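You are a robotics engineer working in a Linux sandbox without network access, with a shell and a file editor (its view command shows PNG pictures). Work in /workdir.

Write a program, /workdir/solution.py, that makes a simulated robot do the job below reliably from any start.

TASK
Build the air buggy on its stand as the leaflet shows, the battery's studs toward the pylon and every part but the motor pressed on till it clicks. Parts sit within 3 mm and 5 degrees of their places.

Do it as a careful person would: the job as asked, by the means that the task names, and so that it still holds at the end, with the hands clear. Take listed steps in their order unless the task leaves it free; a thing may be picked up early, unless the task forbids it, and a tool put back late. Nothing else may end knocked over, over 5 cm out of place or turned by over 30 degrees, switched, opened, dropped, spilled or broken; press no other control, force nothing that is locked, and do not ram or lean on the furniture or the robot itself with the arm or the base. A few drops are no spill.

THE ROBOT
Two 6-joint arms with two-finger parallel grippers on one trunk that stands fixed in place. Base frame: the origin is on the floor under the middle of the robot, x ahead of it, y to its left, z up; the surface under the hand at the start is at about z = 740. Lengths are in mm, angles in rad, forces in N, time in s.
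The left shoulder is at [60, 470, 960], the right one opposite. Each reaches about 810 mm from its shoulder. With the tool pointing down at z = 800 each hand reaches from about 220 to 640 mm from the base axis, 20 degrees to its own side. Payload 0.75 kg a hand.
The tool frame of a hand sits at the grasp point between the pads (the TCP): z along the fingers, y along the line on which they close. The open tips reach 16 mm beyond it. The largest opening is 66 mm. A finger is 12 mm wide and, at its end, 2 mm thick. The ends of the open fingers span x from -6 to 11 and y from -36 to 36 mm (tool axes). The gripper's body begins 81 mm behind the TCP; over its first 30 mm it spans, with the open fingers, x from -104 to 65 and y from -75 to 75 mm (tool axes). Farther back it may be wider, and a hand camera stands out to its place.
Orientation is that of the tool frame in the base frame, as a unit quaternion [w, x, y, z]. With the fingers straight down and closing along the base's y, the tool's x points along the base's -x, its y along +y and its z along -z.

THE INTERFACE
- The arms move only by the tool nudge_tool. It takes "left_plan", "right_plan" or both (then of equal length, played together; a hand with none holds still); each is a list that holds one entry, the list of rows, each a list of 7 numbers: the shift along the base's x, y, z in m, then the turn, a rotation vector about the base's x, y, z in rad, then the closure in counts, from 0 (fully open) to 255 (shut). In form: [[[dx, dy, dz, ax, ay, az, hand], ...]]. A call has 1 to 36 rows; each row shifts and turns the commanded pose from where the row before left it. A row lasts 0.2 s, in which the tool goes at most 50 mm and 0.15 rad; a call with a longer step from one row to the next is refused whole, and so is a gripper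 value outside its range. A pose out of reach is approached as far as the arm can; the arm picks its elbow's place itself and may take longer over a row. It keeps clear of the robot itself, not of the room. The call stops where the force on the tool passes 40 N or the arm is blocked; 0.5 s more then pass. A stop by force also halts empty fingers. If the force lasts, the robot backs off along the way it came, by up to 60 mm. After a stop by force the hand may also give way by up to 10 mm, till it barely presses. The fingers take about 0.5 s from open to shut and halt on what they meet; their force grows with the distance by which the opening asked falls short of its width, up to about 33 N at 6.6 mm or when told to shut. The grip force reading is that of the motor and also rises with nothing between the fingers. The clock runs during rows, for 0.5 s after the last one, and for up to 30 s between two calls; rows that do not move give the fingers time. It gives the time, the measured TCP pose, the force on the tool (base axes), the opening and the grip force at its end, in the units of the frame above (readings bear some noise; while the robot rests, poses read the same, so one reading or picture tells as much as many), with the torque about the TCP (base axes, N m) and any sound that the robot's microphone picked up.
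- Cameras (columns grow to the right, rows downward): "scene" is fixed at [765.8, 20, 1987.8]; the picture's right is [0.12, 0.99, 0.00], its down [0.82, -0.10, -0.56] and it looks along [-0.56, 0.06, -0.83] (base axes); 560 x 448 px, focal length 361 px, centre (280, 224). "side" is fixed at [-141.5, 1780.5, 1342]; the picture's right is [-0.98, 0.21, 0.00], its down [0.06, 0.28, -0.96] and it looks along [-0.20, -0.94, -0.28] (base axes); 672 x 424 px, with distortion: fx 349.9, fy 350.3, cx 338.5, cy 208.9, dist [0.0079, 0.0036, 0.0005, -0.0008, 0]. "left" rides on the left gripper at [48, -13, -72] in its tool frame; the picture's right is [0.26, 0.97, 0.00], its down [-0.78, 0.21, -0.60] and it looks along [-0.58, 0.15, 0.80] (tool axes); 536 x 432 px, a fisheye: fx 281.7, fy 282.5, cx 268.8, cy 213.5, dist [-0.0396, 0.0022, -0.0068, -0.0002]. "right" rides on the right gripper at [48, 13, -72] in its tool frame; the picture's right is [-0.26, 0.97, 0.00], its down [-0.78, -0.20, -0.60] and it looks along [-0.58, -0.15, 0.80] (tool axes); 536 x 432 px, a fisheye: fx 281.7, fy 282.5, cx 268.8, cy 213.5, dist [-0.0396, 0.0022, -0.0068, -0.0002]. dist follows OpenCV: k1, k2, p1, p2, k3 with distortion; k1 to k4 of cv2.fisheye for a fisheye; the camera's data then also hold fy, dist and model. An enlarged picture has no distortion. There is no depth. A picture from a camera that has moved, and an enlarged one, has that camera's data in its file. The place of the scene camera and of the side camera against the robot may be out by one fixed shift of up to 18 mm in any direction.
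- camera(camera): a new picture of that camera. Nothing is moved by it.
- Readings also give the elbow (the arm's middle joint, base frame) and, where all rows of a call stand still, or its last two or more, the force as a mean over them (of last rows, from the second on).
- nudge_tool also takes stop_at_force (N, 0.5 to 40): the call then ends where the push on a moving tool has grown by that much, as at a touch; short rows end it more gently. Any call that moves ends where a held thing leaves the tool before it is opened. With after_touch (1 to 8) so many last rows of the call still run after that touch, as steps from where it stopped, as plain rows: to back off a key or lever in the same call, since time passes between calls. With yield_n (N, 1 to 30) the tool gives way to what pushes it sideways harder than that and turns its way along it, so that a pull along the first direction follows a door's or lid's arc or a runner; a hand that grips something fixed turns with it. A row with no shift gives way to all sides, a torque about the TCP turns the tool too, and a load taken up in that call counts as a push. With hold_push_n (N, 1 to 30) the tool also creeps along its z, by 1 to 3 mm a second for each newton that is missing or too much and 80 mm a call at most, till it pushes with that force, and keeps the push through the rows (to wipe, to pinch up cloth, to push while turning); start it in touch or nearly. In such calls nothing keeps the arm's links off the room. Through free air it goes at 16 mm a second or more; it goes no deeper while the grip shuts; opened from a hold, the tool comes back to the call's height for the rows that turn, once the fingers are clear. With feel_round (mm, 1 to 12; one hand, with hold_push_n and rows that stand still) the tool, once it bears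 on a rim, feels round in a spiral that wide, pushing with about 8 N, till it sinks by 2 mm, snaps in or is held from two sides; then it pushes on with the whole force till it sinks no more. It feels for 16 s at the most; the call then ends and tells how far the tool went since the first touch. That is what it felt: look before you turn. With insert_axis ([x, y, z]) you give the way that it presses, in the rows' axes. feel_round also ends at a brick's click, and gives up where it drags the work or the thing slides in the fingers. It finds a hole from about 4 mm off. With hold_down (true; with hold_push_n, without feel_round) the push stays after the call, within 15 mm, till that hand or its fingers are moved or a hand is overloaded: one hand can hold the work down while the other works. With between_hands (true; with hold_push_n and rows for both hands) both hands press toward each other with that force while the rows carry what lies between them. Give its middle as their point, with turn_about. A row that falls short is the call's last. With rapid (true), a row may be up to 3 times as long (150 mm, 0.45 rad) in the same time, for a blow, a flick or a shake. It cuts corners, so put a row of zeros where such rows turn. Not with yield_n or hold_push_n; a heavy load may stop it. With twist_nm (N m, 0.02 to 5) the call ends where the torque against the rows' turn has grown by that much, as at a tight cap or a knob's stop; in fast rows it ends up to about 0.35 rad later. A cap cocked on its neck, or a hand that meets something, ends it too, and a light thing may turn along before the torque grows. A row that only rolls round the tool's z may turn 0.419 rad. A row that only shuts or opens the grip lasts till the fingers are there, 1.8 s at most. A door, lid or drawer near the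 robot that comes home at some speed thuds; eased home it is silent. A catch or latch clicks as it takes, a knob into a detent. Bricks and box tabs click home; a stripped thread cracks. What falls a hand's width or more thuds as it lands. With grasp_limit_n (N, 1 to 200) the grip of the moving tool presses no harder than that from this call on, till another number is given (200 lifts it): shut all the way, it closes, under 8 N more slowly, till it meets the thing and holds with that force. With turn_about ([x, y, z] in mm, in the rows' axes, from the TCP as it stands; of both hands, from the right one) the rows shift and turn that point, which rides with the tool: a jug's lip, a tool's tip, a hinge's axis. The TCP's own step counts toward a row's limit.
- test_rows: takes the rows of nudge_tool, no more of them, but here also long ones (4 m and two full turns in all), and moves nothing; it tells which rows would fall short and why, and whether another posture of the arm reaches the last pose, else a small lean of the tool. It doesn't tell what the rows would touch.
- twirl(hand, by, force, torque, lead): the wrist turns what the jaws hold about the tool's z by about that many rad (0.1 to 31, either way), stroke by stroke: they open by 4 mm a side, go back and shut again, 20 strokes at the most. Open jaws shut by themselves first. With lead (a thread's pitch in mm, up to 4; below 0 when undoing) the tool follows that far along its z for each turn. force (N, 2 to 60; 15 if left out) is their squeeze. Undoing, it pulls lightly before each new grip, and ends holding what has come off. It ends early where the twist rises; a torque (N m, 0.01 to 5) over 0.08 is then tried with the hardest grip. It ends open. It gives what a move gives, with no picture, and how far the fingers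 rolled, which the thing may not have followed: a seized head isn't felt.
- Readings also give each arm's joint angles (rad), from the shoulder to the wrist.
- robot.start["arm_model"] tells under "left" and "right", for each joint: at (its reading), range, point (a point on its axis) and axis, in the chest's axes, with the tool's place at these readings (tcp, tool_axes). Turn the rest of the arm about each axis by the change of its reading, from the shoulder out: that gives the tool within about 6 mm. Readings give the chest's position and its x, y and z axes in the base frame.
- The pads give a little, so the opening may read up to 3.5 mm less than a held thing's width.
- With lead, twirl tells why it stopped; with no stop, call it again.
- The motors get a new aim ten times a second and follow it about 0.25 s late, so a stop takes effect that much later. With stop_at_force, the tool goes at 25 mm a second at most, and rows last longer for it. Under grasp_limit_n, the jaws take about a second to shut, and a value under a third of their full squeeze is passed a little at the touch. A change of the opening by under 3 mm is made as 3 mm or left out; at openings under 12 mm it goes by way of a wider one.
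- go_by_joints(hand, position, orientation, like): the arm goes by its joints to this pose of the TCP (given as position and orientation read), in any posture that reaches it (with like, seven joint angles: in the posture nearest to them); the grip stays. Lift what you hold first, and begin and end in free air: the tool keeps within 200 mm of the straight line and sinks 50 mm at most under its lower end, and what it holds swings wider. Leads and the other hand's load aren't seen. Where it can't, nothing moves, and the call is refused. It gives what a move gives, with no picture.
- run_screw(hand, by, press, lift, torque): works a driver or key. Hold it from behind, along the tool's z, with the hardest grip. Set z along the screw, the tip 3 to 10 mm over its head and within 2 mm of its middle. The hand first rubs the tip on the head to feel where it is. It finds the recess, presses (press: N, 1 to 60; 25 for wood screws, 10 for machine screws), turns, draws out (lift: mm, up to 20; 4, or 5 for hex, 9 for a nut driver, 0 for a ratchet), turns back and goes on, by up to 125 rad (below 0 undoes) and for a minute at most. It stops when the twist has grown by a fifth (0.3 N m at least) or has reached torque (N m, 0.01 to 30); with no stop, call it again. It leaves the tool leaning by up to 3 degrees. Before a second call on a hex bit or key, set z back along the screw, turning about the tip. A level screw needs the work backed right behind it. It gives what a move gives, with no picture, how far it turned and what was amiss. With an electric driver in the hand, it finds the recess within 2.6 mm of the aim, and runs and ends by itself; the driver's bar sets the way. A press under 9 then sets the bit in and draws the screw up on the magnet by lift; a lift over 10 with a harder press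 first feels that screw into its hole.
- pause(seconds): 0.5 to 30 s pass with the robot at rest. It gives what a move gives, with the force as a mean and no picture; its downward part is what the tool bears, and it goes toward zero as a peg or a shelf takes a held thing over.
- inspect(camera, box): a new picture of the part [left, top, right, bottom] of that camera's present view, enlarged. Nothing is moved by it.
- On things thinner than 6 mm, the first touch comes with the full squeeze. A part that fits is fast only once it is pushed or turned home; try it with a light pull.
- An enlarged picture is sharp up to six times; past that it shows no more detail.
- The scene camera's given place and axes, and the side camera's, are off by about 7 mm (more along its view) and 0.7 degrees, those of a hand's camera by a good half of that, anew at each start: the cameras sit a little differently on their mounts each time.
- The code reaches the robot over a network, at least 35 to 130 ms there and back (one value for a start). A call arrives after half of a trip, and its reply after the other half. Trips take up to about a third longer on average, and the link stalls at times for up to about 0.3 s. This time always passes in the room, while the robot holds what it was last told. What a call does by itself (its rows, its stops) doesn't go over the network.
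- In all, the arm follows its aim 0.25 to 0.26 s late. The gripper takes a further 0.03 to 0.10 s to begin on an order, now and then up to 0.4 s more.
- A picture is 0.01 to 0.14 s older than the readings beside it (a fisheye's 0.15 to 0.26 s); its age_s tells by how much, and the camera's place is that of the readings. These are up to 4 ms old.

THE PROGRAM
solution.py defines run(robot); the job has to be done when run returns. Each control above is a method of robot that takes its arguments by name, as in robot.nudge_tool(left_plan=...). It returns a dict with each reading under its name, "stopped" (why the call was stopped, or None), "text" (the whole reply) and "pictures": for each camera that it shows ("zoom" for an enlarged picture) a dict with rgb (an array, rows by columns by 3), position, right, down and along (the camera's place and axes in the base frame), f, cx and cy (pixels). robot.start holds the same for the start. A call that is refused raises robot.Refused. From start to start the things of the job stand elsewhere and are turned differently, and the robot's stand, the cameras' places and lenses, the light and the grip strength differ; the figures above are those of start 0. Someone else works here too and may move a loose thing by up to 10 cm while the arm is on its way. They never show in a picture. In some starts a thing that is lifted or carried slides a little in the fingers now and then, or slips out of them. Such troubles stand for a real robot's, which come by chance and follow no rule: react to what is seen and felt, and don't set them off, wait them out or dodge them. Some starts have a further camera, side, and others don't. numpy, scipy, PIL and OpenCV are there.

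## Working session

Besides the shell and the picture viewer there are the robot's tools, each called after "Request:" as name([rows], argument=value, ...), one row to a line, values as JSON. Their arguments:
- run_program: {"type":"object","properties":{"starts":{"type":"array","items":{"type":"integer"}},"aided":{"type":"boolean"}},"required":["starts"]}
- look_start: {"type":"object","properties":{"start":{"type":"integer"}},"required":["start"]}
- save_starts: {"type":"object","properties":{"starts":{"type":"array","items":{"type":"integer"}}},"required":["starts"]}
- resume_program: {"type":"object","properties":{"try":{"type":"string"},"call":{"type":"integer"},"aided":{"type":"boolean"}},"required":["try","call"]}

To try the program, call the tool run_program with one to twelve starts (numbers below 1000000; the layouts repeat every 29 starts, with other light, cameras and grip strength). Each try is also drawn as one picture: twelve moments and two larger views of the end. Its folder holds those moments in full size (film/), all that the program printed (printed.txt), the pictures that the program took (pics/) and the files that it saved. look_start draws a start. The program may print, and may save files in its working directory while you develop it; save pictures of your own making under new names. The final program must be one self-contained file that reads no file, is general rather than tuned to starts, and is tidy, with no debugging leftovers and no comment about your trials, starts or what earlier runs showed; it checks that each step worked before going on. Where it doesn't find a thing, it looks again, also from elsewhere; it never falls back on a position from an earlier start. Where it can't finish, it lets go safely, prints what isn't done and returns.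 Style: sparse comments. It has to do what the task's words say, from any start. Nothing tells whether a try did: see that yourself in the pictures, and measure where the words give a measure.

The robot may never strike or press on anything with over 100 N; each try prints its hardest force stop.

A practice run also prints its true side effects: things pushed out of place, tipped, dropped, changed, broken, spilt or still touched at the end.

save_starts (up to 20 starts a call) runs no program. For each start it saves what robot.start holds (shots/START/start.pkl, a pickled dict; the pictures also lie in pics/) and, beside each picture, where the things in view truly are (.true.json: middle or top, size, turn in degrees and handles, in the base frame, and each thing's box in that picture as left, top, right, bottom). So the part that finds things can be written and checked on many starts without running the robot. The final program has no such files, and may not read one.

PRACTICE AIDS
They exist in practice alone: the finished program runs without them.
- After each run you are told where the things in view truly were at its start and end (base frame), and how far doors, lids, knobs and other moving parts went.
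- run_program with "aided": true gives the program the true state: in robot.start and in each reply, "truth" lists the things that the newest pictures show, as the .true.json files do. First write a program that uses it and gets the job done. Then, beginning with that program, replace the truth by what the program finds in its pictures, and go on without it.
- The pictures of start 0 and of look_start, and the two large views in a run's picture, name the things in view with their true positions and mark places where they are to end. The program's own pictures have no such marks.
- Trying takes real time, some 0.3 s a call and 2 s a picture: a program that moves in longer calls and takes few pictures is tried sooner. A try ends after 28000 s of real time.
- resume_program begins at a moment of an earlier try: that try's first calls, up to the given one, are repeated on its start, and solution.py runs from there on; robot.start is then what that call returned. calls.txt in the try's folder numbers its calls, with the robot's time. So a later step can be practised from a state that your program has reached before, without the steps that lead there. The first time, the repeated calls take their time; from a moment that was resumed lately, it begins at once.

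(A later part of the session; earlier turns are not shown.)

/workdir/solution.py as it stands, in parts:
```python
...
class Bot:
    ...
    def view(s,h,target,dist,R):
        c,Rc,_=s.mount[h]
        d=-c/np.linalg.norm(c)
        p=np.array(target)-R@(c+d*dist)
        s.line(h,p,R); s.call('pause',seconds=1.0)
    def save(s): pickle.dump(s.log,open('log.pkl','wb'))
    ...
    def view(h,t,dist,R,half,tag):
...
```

View /workdir/pics/a.png

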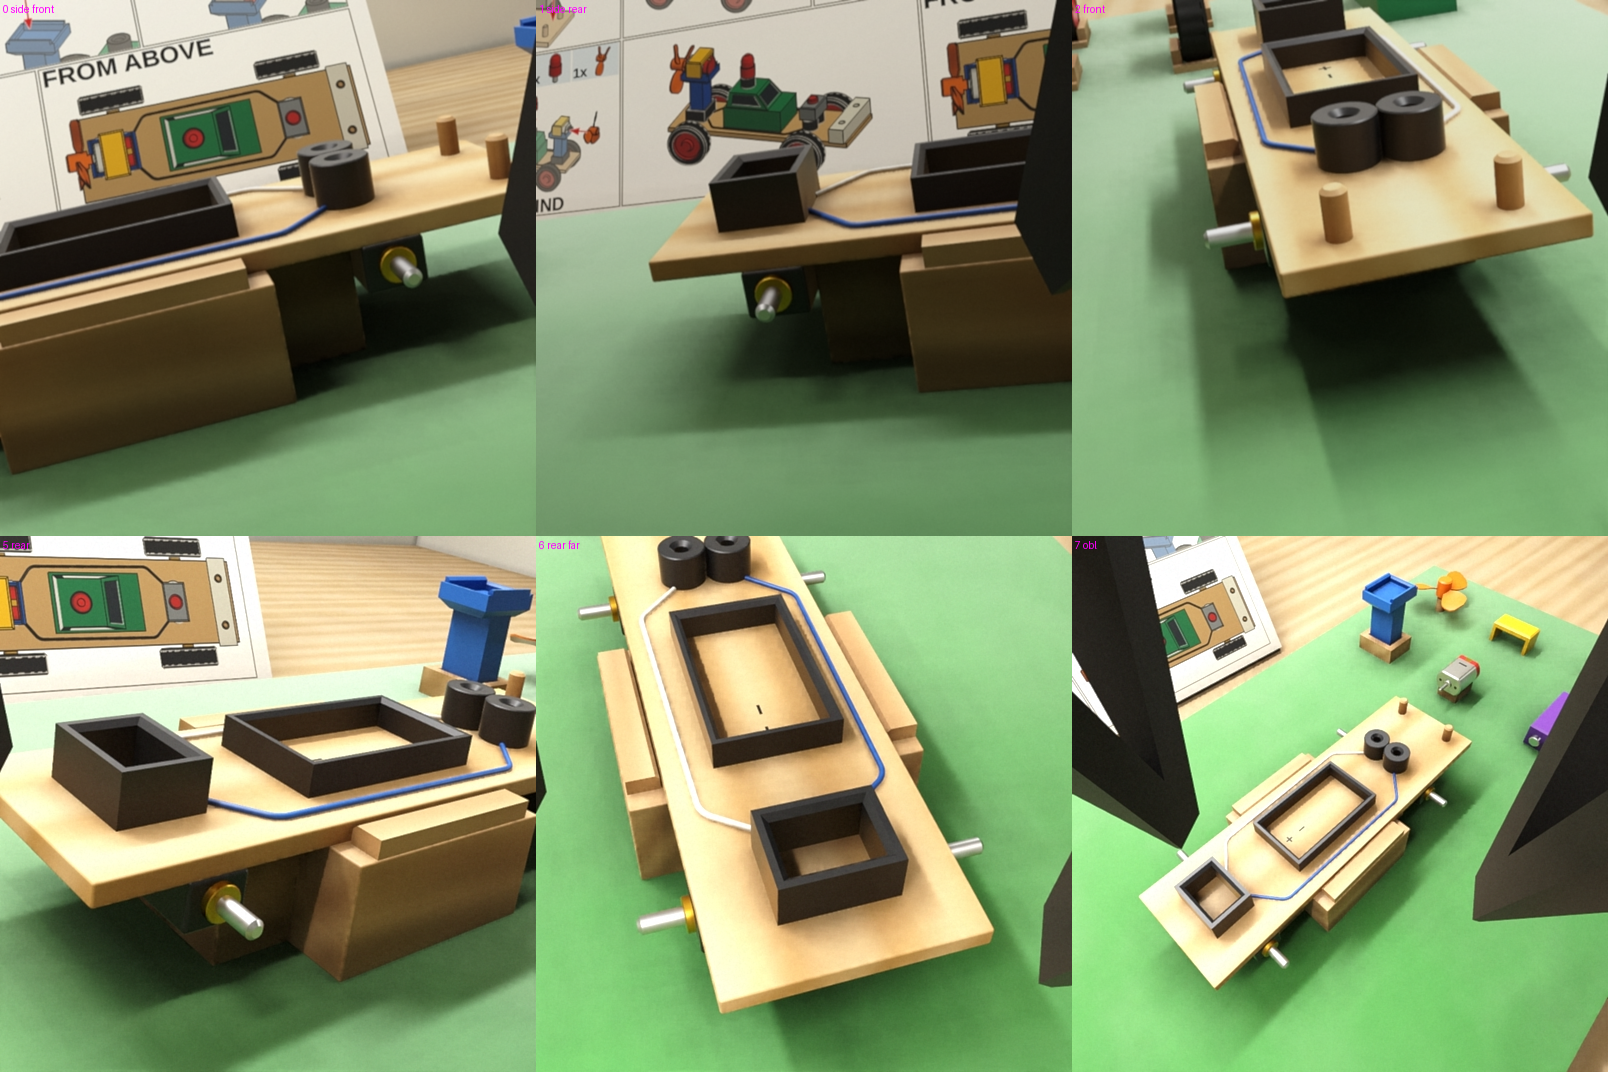

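```bash
cd /workdir
cat > dev/a_geom.py <<'E'
"""Builds the air buggy with two soft arms, guided by edge models fitted to the hand cameras' pictures.

Lengths are in mm, angles in rad, forces in N. Poses are 4x4 matrices. Every part is modelled as it
sits on the finished buggy: x across it, y toward the pylon, z up.
"""
import itertools

import cv2
import numpy as np
from scipy.spatial import ConvexHull
from scipy.spatial.transform import Rotation

X, Y, Z = np.eye(3)
DEG = np.pi / 180


class Trouble(Exception):
    pass


# ---------------------------------------------------------------- poses

def turn(vector):
    return cv2.Rodrigues(np.asarray(vector, float))[0]


def turn_of(matrix):
    return Rotation.from_matrix(matrix).as_rotvec()


def pose(place=(0, 0, 0), rotation=np.eye(3)):
    out = np.eye(4)
    out[:3, :3], out[:3, 3] = rotation, place
    return out


def spin(vector):
    return pose(rotation=turn(vector))


def inverse(a):
    return pose(-a[:3, :3].T @ a[:3, 3], a[:3, :3].T)


def carry(a, points):
    return np.asarray(points, float) @ a[:3, :3].T + a[:3, 3]


def shifted(a, step):
    """The pose moved by step[:3] and turned about its own origin by step[3:], in the outer axes."""
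    return pose(a[:3, 3] + step[:3], turn(step[3:]) @ a[:3, :3] if len(step) > 3 else a[:3, :3])


def gap(a, b):
    """The step that takes pose a to pose b."""
    return np.r_[b[:3, 3] - a[:3, 3], turn_of(b[:3, :3] @ a[:3, :3].T)]


def size(v):
    return np.linalg.norm(v, axis=-1)


def unit(v):
    return v / (size(v)[..., None] + 1e-12)


def skew(v):
    return np.cross(np.eye(3), v)


def spread(shift, tilt, axes=np.eye(3)):
    """Covariance of a step, from its deviations (mm, degrees) along the given axes."""
    both = np.kron(np.eye(2), axes)
    return both @ np.diag(np.r_[np.ones(3) * shift, np.ones(3) * tilt * DEG] ** 2) @ both.T


# ---------------------------------------------------------------- shapes

class Solid:
    """A convex piece of a shape. A plain one only hides or blocks; its edges aren't looked for."""

    def __init__(self, points, plain=False):
        hull = ConvexHull(np.asarray(points, float))
        self.points, self.plain = hull.points[hull.vertices], plain
        self.planes = np.unique(hull.equations.round(5), axis=0)
        self.middle = (self.points.min(0) + self.points.max(0)) / 2
        self.radius = size(self.points - self.middle).max()
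        normals = hull.equations[:, :3]
        self.edges = [(*hull.points[np.delete(hull.simplices[i], k)], normals[i], normals[j])
                      for i, near in enumerate(hull.neighbors) for k, j in enumerate(near)
                      if i < j and normals[i] @ normals[j] < 0.9999]

    def distance(self, points):
        return (points @ self.planes[:, :3].T + self.planes[:, 3]).max(1)

    def blocks(self, points, eye):
        """Which of the sight lines from the points to the eye pass through the piece."""
        rays, out = eye - points, np.zeros(len(points), bool)
        along = np.clip(((self.middle - points) * rays).sum(1) / (rays * rays).sum(1), 0, 1)
        near = size(points + along[:, None] * rays - self.middle) < self.radius
        if near.any():
            slope = rays[near] @ self.planes[:, :3].T + 1e-9
            cut = -(points[near] @ self.planes[:, :3].T + self.planes[:, 3] + 0.04) / slope
            out[near] = np.where(slope < 0, cut, 0).max(1).clip(0) < np.where(slope > 0, cut, 1).min(1).clip(None, 1)
        return out


def corners(xs, ys, zs):
    return list(itertools.product(*[(-v, v) if np.isscalar(v) else v for v in (xs, ys, zs)]))


def block(xs, ys, zs, plain=False):
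    return Solid(corners(xs, ys, zs), plain)


def bevelled(x, y, low, high, bevel):
    return Solid(corners(x, y, (low, high - bevel)) + corners(x - bevel, y - bevel, [high]))


def ring(radius, height, at=(0, 0), axis=2, sides=32):
    angle = np.arange(sides) * 2 * np.pi / sides
    points = np.c_[at[0] + radius * np.cos(angle), at[1] + radius * np.sin(angle)]
    return np.insert(points, axis, height, axis=1)


def lathe(profile, at=(0, 0), axis=2, sides=32, plain=False):
    return Solid(np.vstack([ring(r, h, at, axis, sides) for r, h in profile]), plain)


def frame(x, y, wall, zs, middle=0):
    """Four walls round a rectangle whose outer half sizes are x and y."""
    return ([block((s * x, s * (x - wall)), (middle - y, middle + y), zs) for s in (-1, 1)]
            + [block(x - wall, (middle + s * y, middle + s * (y - wall)), zs) for s in (-1, 1)])


class Shape:
    """Convex solids and closed outlines drawn on them, with points sampled along all their edges."""

    def __init__(self, solids, outlines=(), pitch=0.8):
        self.solids = solids
        self.points = np.vstack([s.points for s in solids])
        self.low, self.high = self.points.min(0), self.points.max(0)
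        self.middle, self.radius = (self.low + self.high) / 2, size(self.high - self.low) / 2
        edges = [e for s in solids if not s.plain for e in s.edges]
        count = len(edges)
        for line, normal in outlines:
            line = np.asarray(line, float)
            edges += [(a, b, normal, normal) for a, b in zip(line, np.roll(line, -1, 0))]
        rows = []
        for k, (a, b, n1, n2) in enumerate(edges):
            n = max(1, round(size(b - a) / pitch))
            rows += [np.r_[a + (b - a) * (i + 0.5) / n, (b - a) / n, n1, n2, k >= count] for i in range(n)]
        rows = np.reshape(rows, (-1, 13))
        rows = rows[(rows[:, 12] > 0) | ~self.seam(rows)]
        self.at, self.run, self.left, self.right = (rows[:, i:i + 3] for i in (0, 3, 6, 9))
        self.crease = ((self.left * self.right).sum(1) < 0.88) | (rows[:, 12] > 0)

    def distance(self, points):
        return np.min([s.distance(points) for s in self.solids], axis=0)

    def seam(self, rows):
        """Edge samples that are buried, or where the face goes on in a neighbouring solid."""
        at, run = rows[:, :3], unit(rows[:, 3:6])
        out = self.distance(at) < -0.02
        for mine, other in ((rows[:, 6:9], rows[:, 9:12]), (rows[:, 9:12], rows[:, 6:9])):
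            onward = np.cross(run, mine)
            beyond = at + 0.1 * onward * np.sign((onward * other).sum(1))[:, None]
            out |= ((self.distance(beyond - 0.01 * mine) < 0) & (self.distance(beyond + 0.01 * mine) > 0)
                    & (self.distance(at + 0.03 * unit(mine + other)) > 0))
        return out

    def hides(self, points, eye):
        out = np.zeros(len(points), bool)
        for solid in self.solids:
            out[~out] = solid.blocks(points[~out], eye)
        return out

    def seen(self, eye):
        """The edge samples that show from the eye, as creases or as the outline."""
        a, b = ((eye - self.at) * self.left).sum(1) > 0, ((eye - self.at) * self.right).sum(1) > 0
        index = np.flatnonzero(np.where(self.crease, a | b, a != b))
        return index[~self.hides(self.at[index], eye)]
E
cat > dev/b_vision.py <<'E'


# ---------------------------------------------------------------- pictures

class Picture:
    """An enlarged, undistorted picture with its edge strength by direction."""

    def __init__(self, data):
        self.rgb, self.f, self.centre = data['rgb'], data['f'], np.array([data['cx'], data['cy']]) - 0.5
        self.limit = np.array(self.rgb.shape[1::-1])
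        self.smooth = cv2.GaussianBlur(self.rgb.astype(np.float32), (0, 0), 0.9)
        gx, gy = (cv2.Sobel(self.smooth, -1, *order, scale=1 / 8) for order in ((1, 0), (0, 1)))
        self.tensor = np.dstack([(gx * gx).sum(2), (gx * gy).sum(2), (gy * gy).sum(2)])
        light = cv2.GaussianBlur(self.smooth.mean(2), (0, 0), 3)
        self.floor = 0.9 + 0.016 * light + 0.8 * np.sqrt(np.median(self.tensor[..., 0] + self.tensor[..., 2]))
        self.maps = {}

    def project(self, points):
        return self.f * points[:, :2] / np.maximum(points[:, 2:], 1) + self.centre

    def ray(self, pixel):
        return unit(np.r_[(pixel - self.centre) / self.f, 1])

    def inside(self, pixels, border=4):
        return ((pixels > border) & (pixels < self.limit - 1 - border)).all(-1)

    @staticmethod
    def strength(tensor, nx, ny, floor):
        across = tensor[..., 0] * nx * nx + 2 * tensor[..., 1] * nx * ny + tensor[..., 2] * ny * ny
        along = tensor[..., 0] + tensor[..., 2] - across
        clean = np.maximum(np.sqrt(np.abs(across)) - 1.5 * np.sqrt(np.abs(along)), 0) / floor
        return np.sqrt(np.abs(across)), clean ** 2 / (1 + clean ** 2)

    def edges_near(self, pixels, normals, reach):
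        """For each pixel the offset along its normal to the likeliest edge, and how sure that edge is."""
        steps = np.arange(-np.ceil(reach) - 1, np.ceil(reach) + 1.1, 0.5)
        grid = (pixels[:, None] + steps[:, None] * normals[:, None]).astype(np.float32)
        tensor, floor = (cv2.remap(m, grid, None, cv2.INTER_LINEAR, borderMode=cv2.BORDER_REPLICATE)
                         for m in (self.tensor, self.floor))
        raw, sure = self.strength(tensor, normals[:, :1], normals[:, 1:], floor)
        before, here, after = raw[:, :-4], raw[:, 2:-2], raw[:, 4:]
        peak = (here >= raw[:, 1:-3]) & (here > raw[:, 3:-1]) & (here > before) & (here > after)
        best = (peak * sure[:, 2:-2] * np.exp(-(steps[2:-2] / reach) ** 2 * 1.5)).argmax(1)
        pick = np.arange(len(pixels)), best
        fine = 0.5 * (after[pick] - before[pick]) / np.maximum(2 * here[pick] - before[pick] - after[pick], 1e-6)
        return steps[2:-2][best] + np.clip(fine, -0.6, 0.6), (peak * sure[:, 2:-2])[pick]

    def votes(self, pixels, normals, weights, reach, cell):
        """Mean edge support of the pixels for each shift by whole cells within the reach."""
        if cell not in self.maps:
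            angles = np.arange(12) * np.pi / 12
            maps = [self.strength(self.tensor, np.float32(np.cos(a)), np.float32(np.sin(a)), self.floor)[1] for a in angles]
            self.maps[cell] = np.stack([cv2.GaussianBlur(cv2.dilate(m, np.ones((cell | 1, cell | 1))), (0, 0), 0.5 * cell)
                                        [::cell, ::cell] for m in maps])
        n = int(np.ceil(reach / cell))
        windows = np.lib.stride_tricks.sliding_window_view(
            np.pad(self.maps[cell], ((0, 0), (n, n + 1), (n, n + 1))), (2 * n + 1, 2 * n + 1), axis=(1, 2))
        way = np.round(np.arctan2(normals[:, 1], normals[:, 0]) * 12 / np.pi).astype(int) % 12
        u, v = np.round(pixels / cell).astype(int).T
        return np.tensordot(weights / weights.sum(), windows[way, v, u], 1), np.arange(-n, n + 1) * cell


class Fit:
    """Fits a shape's pose in the camera's frame to pictures taken from one place.

    screens are (shape, pose) pairs that may hide it, in the camera's frame; riders hide it and move with it.
    """

    def __init__(self, pictures, shape, screens=(), riders=()):
        self.pictures, self.shape, self.screens, self.riders = pictures, shape, screens, riders

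    def samples(self, at):
        index = self.shape.seen(inverse(at)[:3, 3])
        for shape, where in [*self.screens, *[(s, at @ p) for s, p in self.riders]]:
            back = inverse(where)
            index = index[~shape.hides(carry(back @ at, self.shape.at[index]), back[:3, 3])]
        return index

    def trace(self, picture, at, index):
        points = carry(at, self.shape.at[index])
        pixels = picture.project(points)
        run = picture.project(points + self.shape.run[index] @ at[:3, :3].T) - pixels
        keep = picture.inside(pixels) & (points[:, 2] > 15)
        return points[keep], pixels[keep], unit(run[keep, ::-1] * [1, -1]), size(run[keep])

    def slide(self, at, reach):
        """The best of the sideways shifts up to the reach (mm), and its edge support."""
        picture = self.pictures[0]
        points, pixels, normals, length = self.trace(picture, at, self.samples(at))
        if len(points) < 12:
            return at, 0
        depth = np.median(points[:, 2])
        reach = reach * picture.f / depth
        thin = slice(None, None, len(points) // 300 + 1)
        votes, shifts = picture.votes(pixels[thin], normals[thin], length[thin], reach, int(np.clip(reach / 9, 2, 6)))
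        votes = votes * (1 - 0.1 * (shifts[:, None] ** 2 + shifts ** 2) / max(reach, 4) ** 2)
        v, u = np.unravel_index(votes.argmax(), votes.shape)
        return shifted(at, np.array([shifts[u], shifts[v], 0]) * depth / picture.f), votes.max()

    def equations(self, at, index, reach):
        rows = []
        for picture in self.pictures:
            points, pixels, normals, length = self.trace(picture, at, index)
            if len(points):
                offset, sure = picture.edges_near(pixels, normals, reach)
                lever = np.c_[normals, -(normals * points[:, :2]).sum(1) / points[:, 2]] * (picture.f / points[:, 2:])
                rows.append(np.c_[lever, np.cross(points - at[:3, 3], lever), offset, sure, length])
        rows = np.vstack(rows + [np.zeros((0, 9))])
        return rows[:, :6], rows[:, 6], rows[:, 7], rows[:, 8]

    def refine(self, at, prior, doubt, reaches=(9, 7, 5, 4, 3, 2.5, 2, 2)):
        """Returns the pose, its covariance, and the share of its edges that the pictures bear out."""
        belief = np.linalg.inv(doubt)
        for k, reach in enumerate(reaches):
            if k % 3 == 0:
                index = self.samples(at)
            slope, offset, sure, length = self.equations(at, index, reach)
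            step, pull = np.zeros(6), gap(at, prior)
            for _ in range(3):
                weight = sure * length / 25 / (1 + ((offset - slope @ step) / (0.3 * reach)) ** 2) ** 2
                firm = belief + slope.T @ (slope * weight[:, None])
                step = np.linalg.solve(firm, belief @ pull + slope.T @ (weight * offset))
            at = shifted(at, step)
        self.length = length.sum()
        support = (length * np.minimum(2 * sure, 1) * np.exp(-((offset - slope @ step) / 1.4) ** 2)).sum()
        return at, np.linalg.inv(firm), support / (self.length + 30)
E
cat > dev/lib.py <<'E'
import glob,pickle,os
_d=os.path.dirname(os.path.abspath(__file__))
for _f in sorted(glob.glob(_d+'/[a-y]_*.py')): exec(compile(open(_f).read(),_f,'exec'))
from PIL import Image,ImageDraw
def campose(p): return pose(p['position'],np.array([p['right'],p['down'],p['along']]).T)
def overlay(pic,items,scale=1,rot=180,text='',crop=None):
    im=cv2.resize(np.ascontiguousarray(pic.rgb),None,fx=scale,fy=scale,interpolation=cv2.INTER_CUBIC)
    allp=[]
    for fit,at,col in items:
        pts,px,n,l=fit.trace(pic,at,fit.samples(at)); allp.append(px)
        for p,nn,ll in zip(px,n,l):
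            t=np.array([-nn[1],nn[0]])*min(ll,6)*0.3
            a=((p+0.5-t)*scale-0.5)*16; b=((p+0.5+t)*scale-0.5)*16
            cv2.line(im,tuple(int(v) for v in a),tuple(int(v) for v in b),col,1,cv2.LINE_AA,4)
    im=Image.fromarray(im)
    if crop:
        px=np.vstack(allp)*scale; c=(px.min(0)+px.max(0))/2; w=(px.max(0)-px.min(0)).max()/2+12*scale
        im=im.crop((int(c[0]-w),int(c[1]-w),int(c[0]+w),int(c[1]+w))).resize((crop,crop),Image.LANCZOS)
    im=im.rotate(rot); ImageDraw.Draw(im).text((3,3),text,fill=(255,0,255)); return im
def sheet(ims,cols,out='/workdir/pics/a.png'):
    w=max(i.width for i in ims);h=max(i.height for i in ims)
    M=Image.new('RGB',(w*cols,h*((len(ims)+cols-1)//cols)))
    for k,i in enumerate(ims): M.paste(i,((k%cols)*w,(k//cols)*h))
    M.save(out)
np.set_printoptions(precision=2,suppress=True,linewidth=170)
E
cat > dev/tri.py <<'E'
# rough bundle adjustment from hand-picked points (montage coordinates, pictures turned by 180 degrees)
from lib import *
from scipy.optimize import least_squares
L6=pickle.load(open('/workdir/runs/006_start0/log.pkl','rb')); L8=pickle.load(open('/workdir/runs/008_start0/log.pkl','rb'))
V={'a0':(L6[0],0,0),'a2':(L6[2],1,0),'a3':(L6[3],2,0),'a4':(L6[4],0,1),'a5':(L6[5],1,1),'a6':(L6[6],2,1),
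   'b0':(L8[0],0,0),'b1':(L8[1],1,0),'b2':(L8[2],2,0),'b5':(L8[5],0,1),'b6':(L8[6],1,1),'b7':(L8[7],2,1)}
# name: (init xyz, {view:(u,v)})
P={'FN':([-28,-98,0],{'a0':(495,328),'a4':(248,1016),'a6':(1493,776),'b2':(1285,275),'b7':(1472,741)}),
'FF':([28,-98,0],{'a0':(437,126),'a4':(478,893),'a6':(1368,643),'b2':(1593,215),'b7':(1400,696)}),
'RN':([-28,85,0],{'a3':(1179,395),'a5':(618,727),'b1':(650,265),'b5':(90,885),'b6':(993,930),'b7':(1215,984)}),
'RF':([28,85,0],{'a3':(1158,234),'a5':(797,666),'b6':(721,1002),'b7':(1139,894)}),
'pegN':([-16,-90,9],{'a0':(452,284),'a2':(999,258),'a4':(279,923),'a6':(1446,731),'b0':(498,138),'b2':(1334,190)}),
'pegF':([16,-90,9],{'a0':(418,159),'a2':(951,196),'a4':(413,857),'a6':(1373,652),'b0':(446,120),'b2':(1509,158)}),
'sokN':([-7,-52,10],{'a0':(295,279),'a2':(849,255),'a4':(233,789),'a6':(1320,737),'b2':(1345,112),'b6':(727,543)}),
'sokF':([7,-52,10],{'a0':(282,221),'a2':(835,226),'a4':(287,766),'a6':(1292,699),'b2':(1410,101),'b6':(682,548)}),
'trFN':([-15,-25,7],{'a0':(184,352),'a2':(743,305),'a4':(151,740),'a6':(1243,805),'b5':(471,735),'b6':(782,595)}),
'trFF':([15,-25,7],{'a0':(157,218),'a2':(726,236),'a4':(262,703),'a5':(1034,972),'a6':(1196,707),'b5':(383,696),'b6':(669,611)}),
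'trRN':([-15,28,7],{'a3':(1414,259),'a4':(76,638),'a5':(753,841),'b5':(311,764),'b6':(843,719),'b2':(1262,40)}),
'trRF':([15,28,7],{'a3':(1371,184),'a4':(175,610),'a5':(876,788),'b5':(222,714),'b6':(712,741),'b2':(1378,26)}),
'pyFN':([-12,48,12],{'a3':(1305,264),'a5':(719,752),'b5':(213,757),'b6':(877,787),'b1':(804,170)}),
'pyFF':([12,48,12],{'a3':(1281,202),'a5':(811,718),'b5':(143,709),'b6':(750,812)}),
'pyRN':([-12,68,12],{'a3':(1218,281),'a5':(682,703),'b5':(121,773),'b6':(908,858),'b1':(708,181)}),
'pyRF':([12,68,12],{'a3':(1201,219),'a5':(775,672),'b5':(55,720),'b6':(777,888)}),
'axFN':([-44,-58,-10],{'a0':(345,424),'a2':(905,409),'a4':(118,916),'a6':(1392,883),'b0':(414,278),'b2':(1206,237),'b6':(824,576)}),
'axRN':([-44,58,-10],{'a3':(1316,430),'a5':(615,832),'b1':(765,313),'b5':(255,930),'b6':(981,846)}),
'axRF':([44,58,-10],{'a5':(879,731),'b6':(640,923)}),
'colRN':([-29,58,-10],{'a3':(1306,394),'b1':(772,296),'b5':(224,904)}),
'railRN':([-33,27,0],{'a3':(1442,325),'b1':(923,238),'b5':(378,838),'b6':(917,723)}),
'railFN':([-33,-27,0],{'a2':(750,399),'b0':(247,274),'b5':(528,797),'b6':(851,611)}),
'blkRN':([-36,30,-4],{'a3':(1417,345),'b1':(901,258),'b5':(340,858),'b6':(921,744)}),
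'blkRNb':([-36,30,-32],{'a3':(1439,440),'b1':(919,392),'b5':(340,981)}),
'blkFNb':([-36,-30,-32],{'a2':(785,488),'b0':(297,399),'b5':(516,917)}),
'longFN':([-24,-50,-32],{'b0':(365,347),'a2':(851,422)}),
'longRN':([-24,50,-32],{'b1':(829,362),'b5':(214,964),'a3':(1336,406)}),
}
names=list(P); vs=list(V); T0={v:inverse(campose(V[v][0]['pic']))@pose([430,25,797]) for v in vs}
def res(x):
    r=[]; X3=x[6*len(vs):].reshape(-1,3)
    for k,v in enumerate(vs):
        T=shifted(T0[v],x[6*k:6*k+6]); p=V[v][0]['pic']; r+=list(x[6*k:6*k+6]*[.02,.02,.02,2,2,2])
        for j,n in enumerate(names):
            if v in P[n][1]:
                u=np.array(P[n][1][v])-536*np.array(V[v][1:]); u=536-u
                c=carry(T,X3[j]); r+=list(p['f']*c[:2]/c[2]+[p['cx'],p['cy']]-u)
    for j in range(4): r+=list(10*(X3[j]-P[names[j]][0]))
    return np.array(r)
x0=np.r_[np.zeros(6*len(vs)),np.ravel([P[n][0] for n in names])].astype(float)
s=least_squares(res,x0,loss='soft_l1',f_scale=2)
print(np.sqrt((s.fun**2).mean()))
for n,p in zip(names,s.x[6*len(vs):].reshape(-1,3)): print(n,p)
pickle.dump({v:(V[v][0],shifted(T0[v],s.x[6*k:6*k+6])) for k,v in enumerate(vs)},open('/workdir/dev/chviews.pkl','wb'))
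E
cd dev; python3 tri.py
```

```text
1.4984684055565662
FN [-27.9  -97.99   0.  ]
FF [ 27.91 -98.04  -0.  ]
RN [-28.    85.01  -0.  ]
RF [27.99 85.02  0.  ]
pegN [-16.08 -88.82   9.82]
pegF [ 16.2  -88.87   9.68]
sokN [ -6.95 -53.72  11.48]
sokF [  7.12 -53.7   11.54]
trFN [-16.02 -26.4    9.05]
trFF [ 15.68 -26.84   8.72]
trRN [-16.24  27.12   8.75]
trRF [16.08 26.66  8.31]
pyFN [-13.25  51.88  12.51]
pyFF [13.11 51.63 12.2 ]
pyRN [-13.38  72.33  12.62]
pyRF [13.35 71.97 12.47]
axFN [-39.96 -57.75  -8.93]
axRN [-39.99  58.9   -8.53]
axRF [39.66 57.28 -9.78]
colRN [-31.57  59.02  -8.07]
railRN [-35.74  27.27   2.41]
railFN [-36.77 -24.42   0.41]
blkRN [-33.63  32.72  -1.91]
blkRNb [-39.   31.6 -28.2]
blkFNb [-38.49 -28.87 -29.53]
longFN [-22.67 -48.72 -29.34]
longRN [-22.07  51.17 -28.49]
```

```bash
cd /workdir/dev; cat > dims.py <<'E'
from lib import *
from scipy.spatial import cKDTree
def fitdims(make,par,views,fixed=(),iters=4,reaches=(7,5,3,2.5,2,2),sig=1.0,screens=None):
    """views: list of [Picture,pose]; refines par (dict) and poses."""
    free=[k for k in par if k not in fixed]; p0=dict(par)
    for it in range(iters):
        sh=make(**par); D=[]
        def key(s): 
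            return np.c_[s.at,3*(s.left+s.right),3*np.abs(unit(s.run))]
        for k in free:
            s2=make(**{**par,k:par[k]+0.05}); j=cKDTree(key(s2)).query(key(sh))[1]
            d=s2.at[j]-sh.at; t=unit(s2.run[j]); d-=t*(d*t).sum(1)[:,None]; d[size(d)>0.2]=0; D.append(d/0.05)
        D=np.array(D); n=len(free); H=np.eye(n+6*len(views))*1e-4; g=np.zeros(len(H)); sc=[]
        H[:n,:n]+=np.eye(n)/sig**2; g[:n]+=np.array([p0[k]-par[k] for k in free])/sig**2
        reach=reaches[min(it,len(reaches)-1)]
        for i,v in enumerate(views):
            f=Fit([v[0]],sh,screens=v[2] if len(v)>2 else ())
            v[1],_,s=f.refine(v[1],v[1],spread(5,4),reaches=(reach+1,reach,reach)); sc.append(s)
            idx=f.samples(v[1]); pts=carry(v[1],sh.at[idx]); idx=idx[v[0].inside(v[0].project(pts))&(pts[:,2]>15)]
            J,off,sure,ln=f.equations(v[1],idx,reach)
            Jd=np.einsum('kni,ni->nk',D[:,idx]@v[1][:3,:3].T,J[:,:3])
            A=np.zeros((len(idx),len(H))); A[:,:n]=Jd; A[:,n+6*i:n+6*i+6]=J
            w=sure*ln/25/(1+(off/(0.6*reach))**2)**2
            H+=A.T@(A*w[:,None]); g+=A.T@(w*off)
        st=np.linalg.solve(H,g); sd=np.sqrt(np.diag(np.linalg.inv(H)))
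        for k,name in enumerate(free): par[name]+=st[k]
        for i,v in enumerate(views): v[1]=shifted(v[1],st[n+6*i:n+6*i+6])
    print(np.array(sc)); print(', '.join(f'{k}={par[k]:.2f}({sd[i]:.2f})' for i,k in enumerate(free)))
    return make(**par)
E
cat > fit_ch.py <<'E'
from dims import *
def make(w,y0,y1,th,px,py,pr,ph,pc,sx,sy,sr,sh,sc,so,tx,ty,tm,tw,tz,kx,ky,km,kw,kz,ay,az,ar,ax,cr,cx,bx,by,bz):
    S=[block(w,(y0,y1),(-th,0))]+frame(tx,ty,tw,(0,tz),tm)+frame(kx,ky,kw,(0,kz),km); O=[]
    for s in (-1,1):
        S+=[lathe([(pr,0),(pr,ph-pc),(pr-pc,ph)],(s*px,py)),lathe([(sr,0),(sr,sh-sc),(sr-sc,sh)],(s*sx,sy))]
        O+=[(ring(so,sh,(s*sx,sy)),Z)]
        for e in (-1,1):
            S+=[lathe([(ar,s*cx),(ar,s*(ax-.6)),(ar-.6,s*ax)],(e*ay,az),0),lathe([(cr,s*bx),(cr,s*cx)],(e*ay,az),0),block((s*(bx-4),s*bx),(e*ay-by,e*ay+by),(bz,-th),True)]
        S+=[block((s*29,s*35),26,(-4,1),True)]
    S+=[block(38,30,(-31,-4),True),block(23,50,(-31,-4),True)]
    return Shape(S,O)
par=dict(w=28,y0=-98,y1=85,th=4,px=16,py=-89,pr=2.5,ph=10,pc=.7,sx=7,sy=-54,sr=6.8,sh=11.5,sc=.5,so=3.3,tx=16,ty=27,tm=0,tw=2.5,tz=8.5,kx=13.2,ky=10.2,km=62,kw=2.5,kz=12.5,ay=58,az=-9,ar=2,ax=41,cr=4,cx=30,bx=28,by=7,bz=-15)
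V=pickle.load(open('chviews.pkl','rb')); views=[[Picture(v[0]['pic']),v[1]] for v in V.values()]
sh=fitdims(make,par,views,fixed=('y0','y1','by','bz'),iters=7,reaches=(6,5,4,3,2.5,2))
sheet([overlay(v[0],[(Fit([v[0]],sh),v[1],(0,0,255))],1.4) for v in (views[1],views[3],views[9],views[10])],2)
pickle.dump({k:(V[k][0],v[1]) for k,v in zip(V,views)},open('chviews2.pkl','wb'))
E
time python3 fit_ch.py
```

```text
[0.6  0.73 0.7  0.8  0.78 0.82 0.7  0.68 0.72 0.72 0.72 0.72]
w=27.93(0.03), th=4.58(0.04), px=16.01(0.05), py=-89.05(0.07), pr=2.48(0.03), ph=10.19(0.08), pc=0.79(0.07), sx=7.03(0.03), sy=-54.00(0.06), sr=6.82(0.03), sh=11.09(0.05), sc=0.02(0.04), so=3.37(0.06), tx=15.97(0.03), ty=26.78(0.04), tm=-0.01(0.06), tw=2.20(0.04), tz=8.01(0.04), kx=13.22(0.04), ky=10.23(0.03), km=62.03(0.05), kw=1.65(0.05), kz=12.15(0.05), ay=58.05(0.06), az=-9.88(0.06), ar=1.95(0.04), ax=39.90(0.09), cr=4.03(0.06), cx=29.83(0.08), bx=28.17(0.10)
real	1m20.663s
user	2m24.092s
sys	0m3.548s
```

View /workdir/pics/a.png

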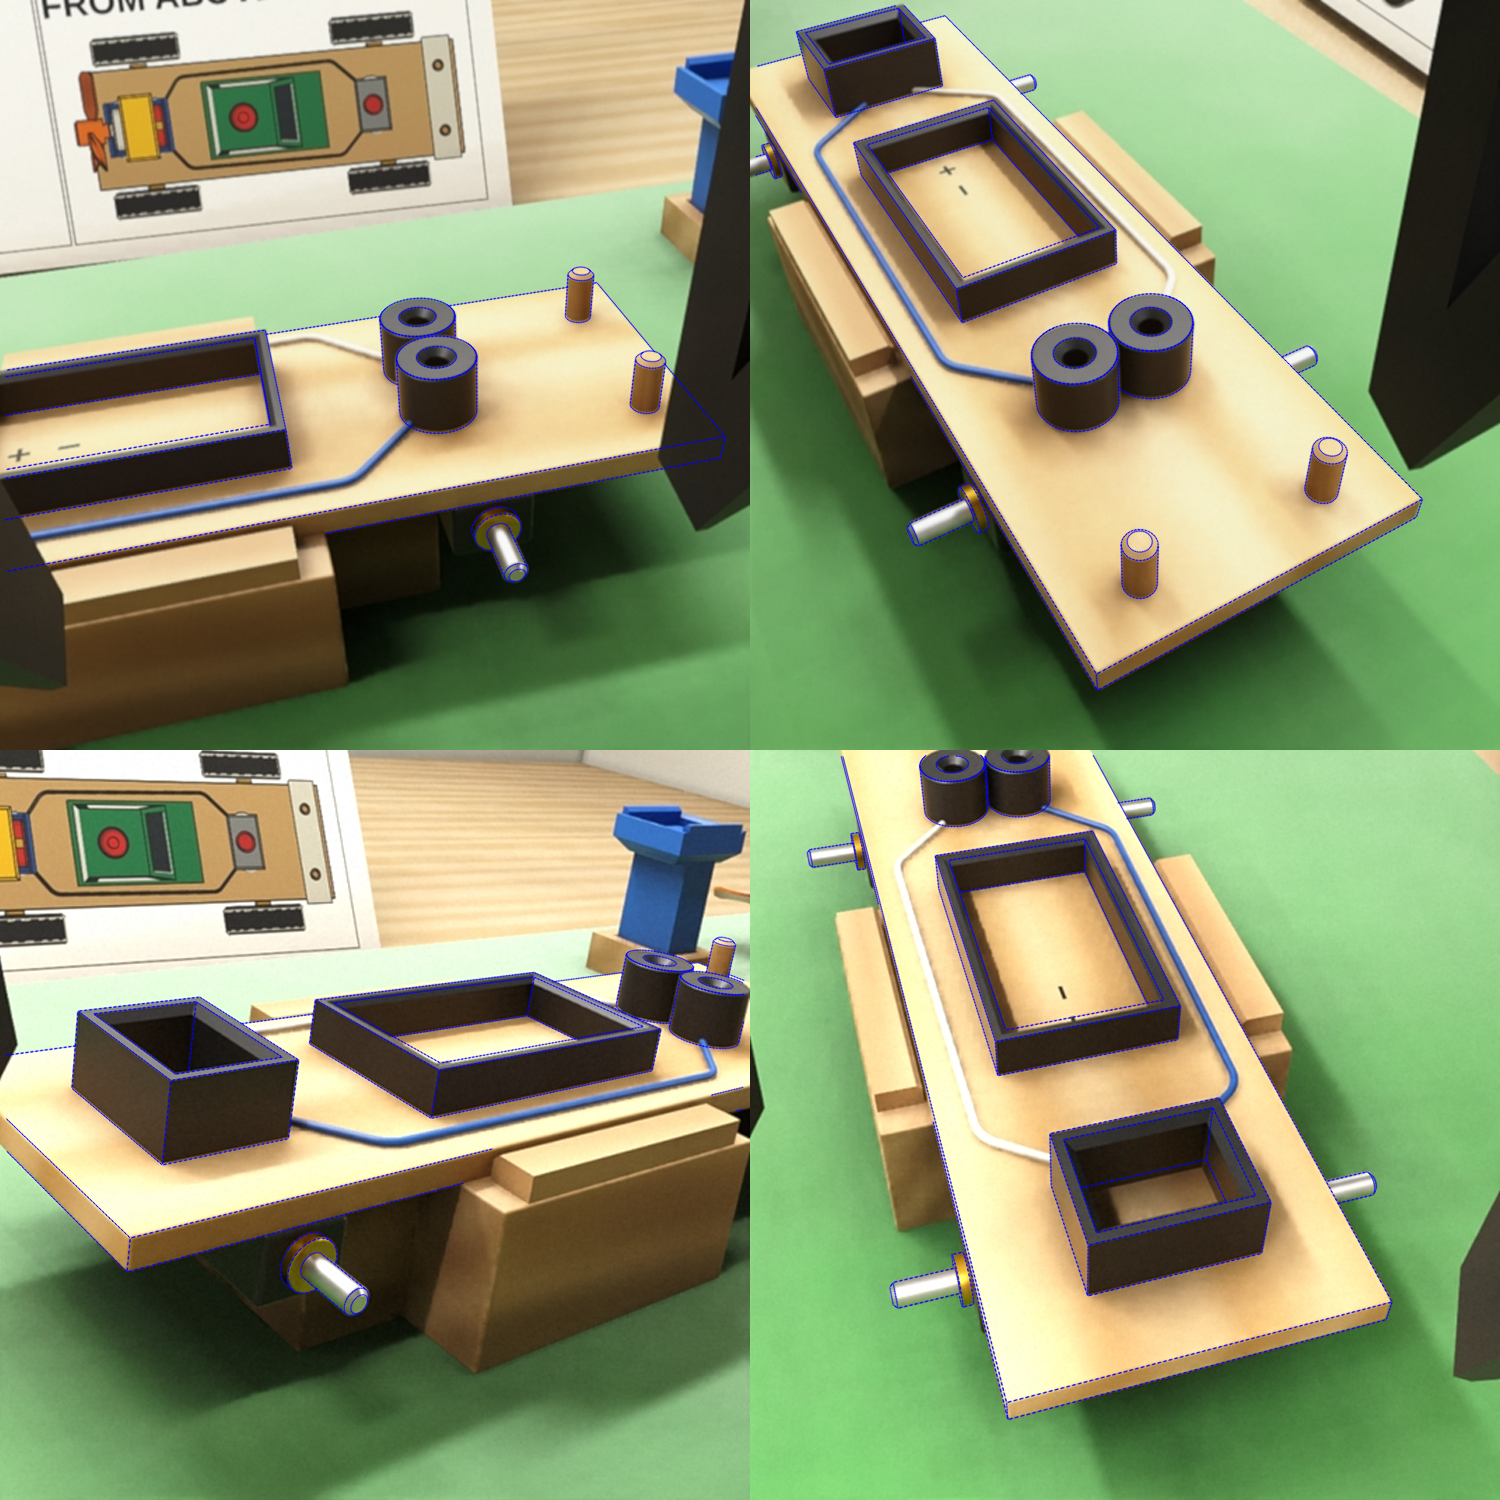

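```bash
cd /workdir/dev; sed -i '1i import os; os.environ["OMP_NUM_THREADS"]=os.environ["OPENBLAS_NUM_THREADS"]="1"' lib.py; cat > fit_parts.py <<'E'
from dims import *
import sys
L6=pickle.load(open('/workdir/runs/006_start0/log.pkl','rb'))
def battery(x,y0,y1,h,b,sx,sr,sy,sz):
    return Shape([Solid(corners(x,(y0,y1),(0,h-b))+corners(x-b,(y0+b,y1-b),[h]))]+[lathe([(sr,y1),(sr,sy)],(s*sx,sz),1) for s in(-1,1)])
def bumper(x,y,h,hx,hr):
    return Shape([block(x,y,(0,h))],[(ring(hr,h,(s*hx,0)),Z) for s in(-1,1)])
def switch(x,y,h,b,br,bh,bb,hr,hz):
    return Shape([bevelled(x,y,0,h,b),lathe([(br,h),(br,bh-bb),(br-bb,bh)])]+[lathe([(hr,hz),(hr,-.2)],(s*7,0)) for s in(-1,1)])
def beacon(r0,h0,r1,h1,r2,h2,r3,h3,hr,hz):
    return Shape([lathe([(r0,0),(r0,h0)]),lathe([(r1,h0),(r1,h1),(r2,h2),(r3,h3)]),lathe([(hr,hz),(hr,-.2)])])
def motor(r,f,y0,y1,yc,b,br,by,sr,sy):
    def sec(y,k=0):
        p=ring(r-k,y,axis=1,sides=40); p[:,2]=np.clip(p[:,2],-f+k,f-k); return p
    return Shape([Solid(np.vstack([sec(y0,b),sec(y0+b),sec(y1)])),lathe([(br,y1),(br,by)],axis=1),lathe([(sr,by),(sr,sy)],axis=1)],
      [([(-6,yc,f),(6,yc,f)],Z)])
def clamp(x,y,h,b,t,w):
    return Shape([bevelled(x,y,h-t,h,b)]+[block((s*x,s*(x-w)),y,(0,h-t)) for s in(-1,1)])
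def pylon(px,py,z1,z2,x,y,zf,ze,zs,ys,w,we,hx,hy,hz):
    return Shape([block(px,py,(0,z1)),Solid(corners(px,py,[z1])+corners(x,y,(z2,zf)))]
      +[block((s*x,s*(x-w)),ys,(zf,zs)) for s in(-1,1)]+[block(x,(s*y,s*(y-we)),(zf,ze)) for s in(-1,1)]+[block(hx,hy,(0,hz))])
def cab(x,y,h,x1,a1,b1,x2,a2,b2,h2,sy,sr,sh,so):
    return Shape([block(x,y,(0,h)),Solid(corners(x1,(a1,b1),[h])+corners(x2,(a2,b2),[h2])),lathe([(sr,h2),(sr,sh)],(0,sy))],[(ring(so,sh,(0,sy)),Z)])
def wheel(r,w,b,br,rr,hr,hx,hole,cr,cx):
    return Shape([lathe([(r-br,-w),(r,-w+b),(r,w-b),(r-br,w)],axis=0,sides=48),block(9,(-12,12),(-21,-13),True)],
      [(ring(rr,-w,axis=0),-X),(ring(rr,w,axis=0),X),(ring(hr,-hx,axis=0),-X),(ring(hole,-hx,axis=0),-X),(ring(cr,cx,axis=0),X)])
M={
'battery':(battery,dict(x=13,y0=-24,y1=21,h=17,b=1,sx=6.5,sr=3,sy=24,sz=8.5),[375,-145,765],('x',)),
'bumper':(bumper,dict(x=30,y=7,h=14,hx=16,hr=2.9),[320,-215,765],('x',)),
'switch':(switch,dict(x=13,y=8,h=13,b=1,br=5,bh=16.5,bb=.6,hr=7,hz=-11),[315,-140,776.5],('x',)),
'beacon':(beacon,dict(r0=7,h0=11,r1=6.2,h1=16,r2=5,h2=20,r3=2.5,h3=22.5,hr=7.8,hz=-11),[385,-225,776.5],('r0',)),
'motor':(motor,dict(r=10,f=7.5,y0=-12.5,y1=12.5,yc=-8,b=1,br=3,by=14,sr=1,sy=21.5),[450,-134.5,780.5],('r','y0')),
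'clamp':(clamp,dict(x=15.5,y=8,h=17,b=1,t=3,w=2.5),[450,-215,765],('x',)),
'pylon':(pylon,dict(px=10,py=7,z1=38,z2=43,x=13,y=15.5,zf=47,ze=51,zs=53,ys=12.5,w=2.5,we=2.5,hx=14.5,hy=11.5,hz=11),[520,-140,765],('y',)),
'cab':(cab,dict(x=18.5,y=29.5,h=20,x1=17,a1=-15,b1=27,x2=15,a2=-5,b2=25,h2=35,sy=12,sr=7,sh=47,so=4),[500,240,765],('y',)),
'wheel':(wheel,dict(r=21,w=6,b=1.5,br=2,rr=15,hr=5,hx=6,hole=2.5,cr=4.5,cx=7),[397,201,786],('r',)),
}
if __name__=='__main__':
  ims=[]
  for name in sys.argv[1:]:
    mk,par,c,fx=M[name]; sh=mk(**par); views=[]
    for l in L6:
        if l['tag'].startswith(name) and l['tag']!='pylon 0 -25':
            pic=Picture(l['pic']); T=inverse(campose(l['pic']))@pose(c,turn(Z*np.pi/2) if name=='bumper' else np.eye(3))
            f=Fit([pic],sh); best=None
            for s in (0.94,0.97,1,1.03):
                T1=T.copy(); T1[:3,3]*=s
                a,v=f.slide(T1,22)
                if best is None or v>best[1]: best=a,v
            a,_,s=f.refine(best[0],best[0],spread(4,2)); views.append([pic,a])
    print(name); sh=fitdims(mk,par,views,fixed=fx,iters=9,reaches=(10,9,7,6,5,4,3,2.5,2))
    ims+=[overlay(v[0],[(Fit([v[0]],sh),v[1],(0,255,255) if name in('battery','pylon','wheel') else (0,0,255))],2,crop=400) for v in views]
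    pickle.dump([(v[1]) for v in views],open(f'/tmp/{name}.pkl','wb'))
  sheet(ims,4 if len(ims)>9 else 3)
E
time python3 fit_parts.py battery bumper switch beacon motor
```

```text
battery
[0.87 0.93 0.79]
y0=-23.32(0.58), y1=20.74(0.58), h=16.87(0.09), b=1.20(0.02), sx=6.20(0.17), sr=3.22(0.13), sy=23.58(0.58), sz=8.11(0.22)
bumper
[0.96 0.91 0.9 ]
y=6.94(0.03), h=13.42(0.11), hx=16.03(0.06), hr=2.85(0.04)
switch
[0.85 0.84 0.85]
y=8.00(0.03), h=12.72(0.13), b=1.02(0.03), br=5.00(0.03), bh=16.68(0.16), bb=1.00(0.05), hr=7.04(0.06), hz=-11.25(0.19)
beacon
[0.53 0.74 0.77]
h0=10.71(0.23), r1=6.05(0.06), h1=16.44(0.71), r2=5.51(0.08), h2=20.16(0.30), r3=2.52(0.10), h3=23.01(0.32), hr=8.30(0.06), hz=-11.48(0.30)
motor
[0.65 0.74 0.74]
f=7.48(0.10), y1=12.64(0.13), yc=-7.36(0.07), b=0.93(0.06), br=2.56(0.45), by=13.68(0.21), sr=0.80(0.10), sy=21.82(0.35)
real	0m14.956s
user	0m14.653s
sys	0m0.235s
```

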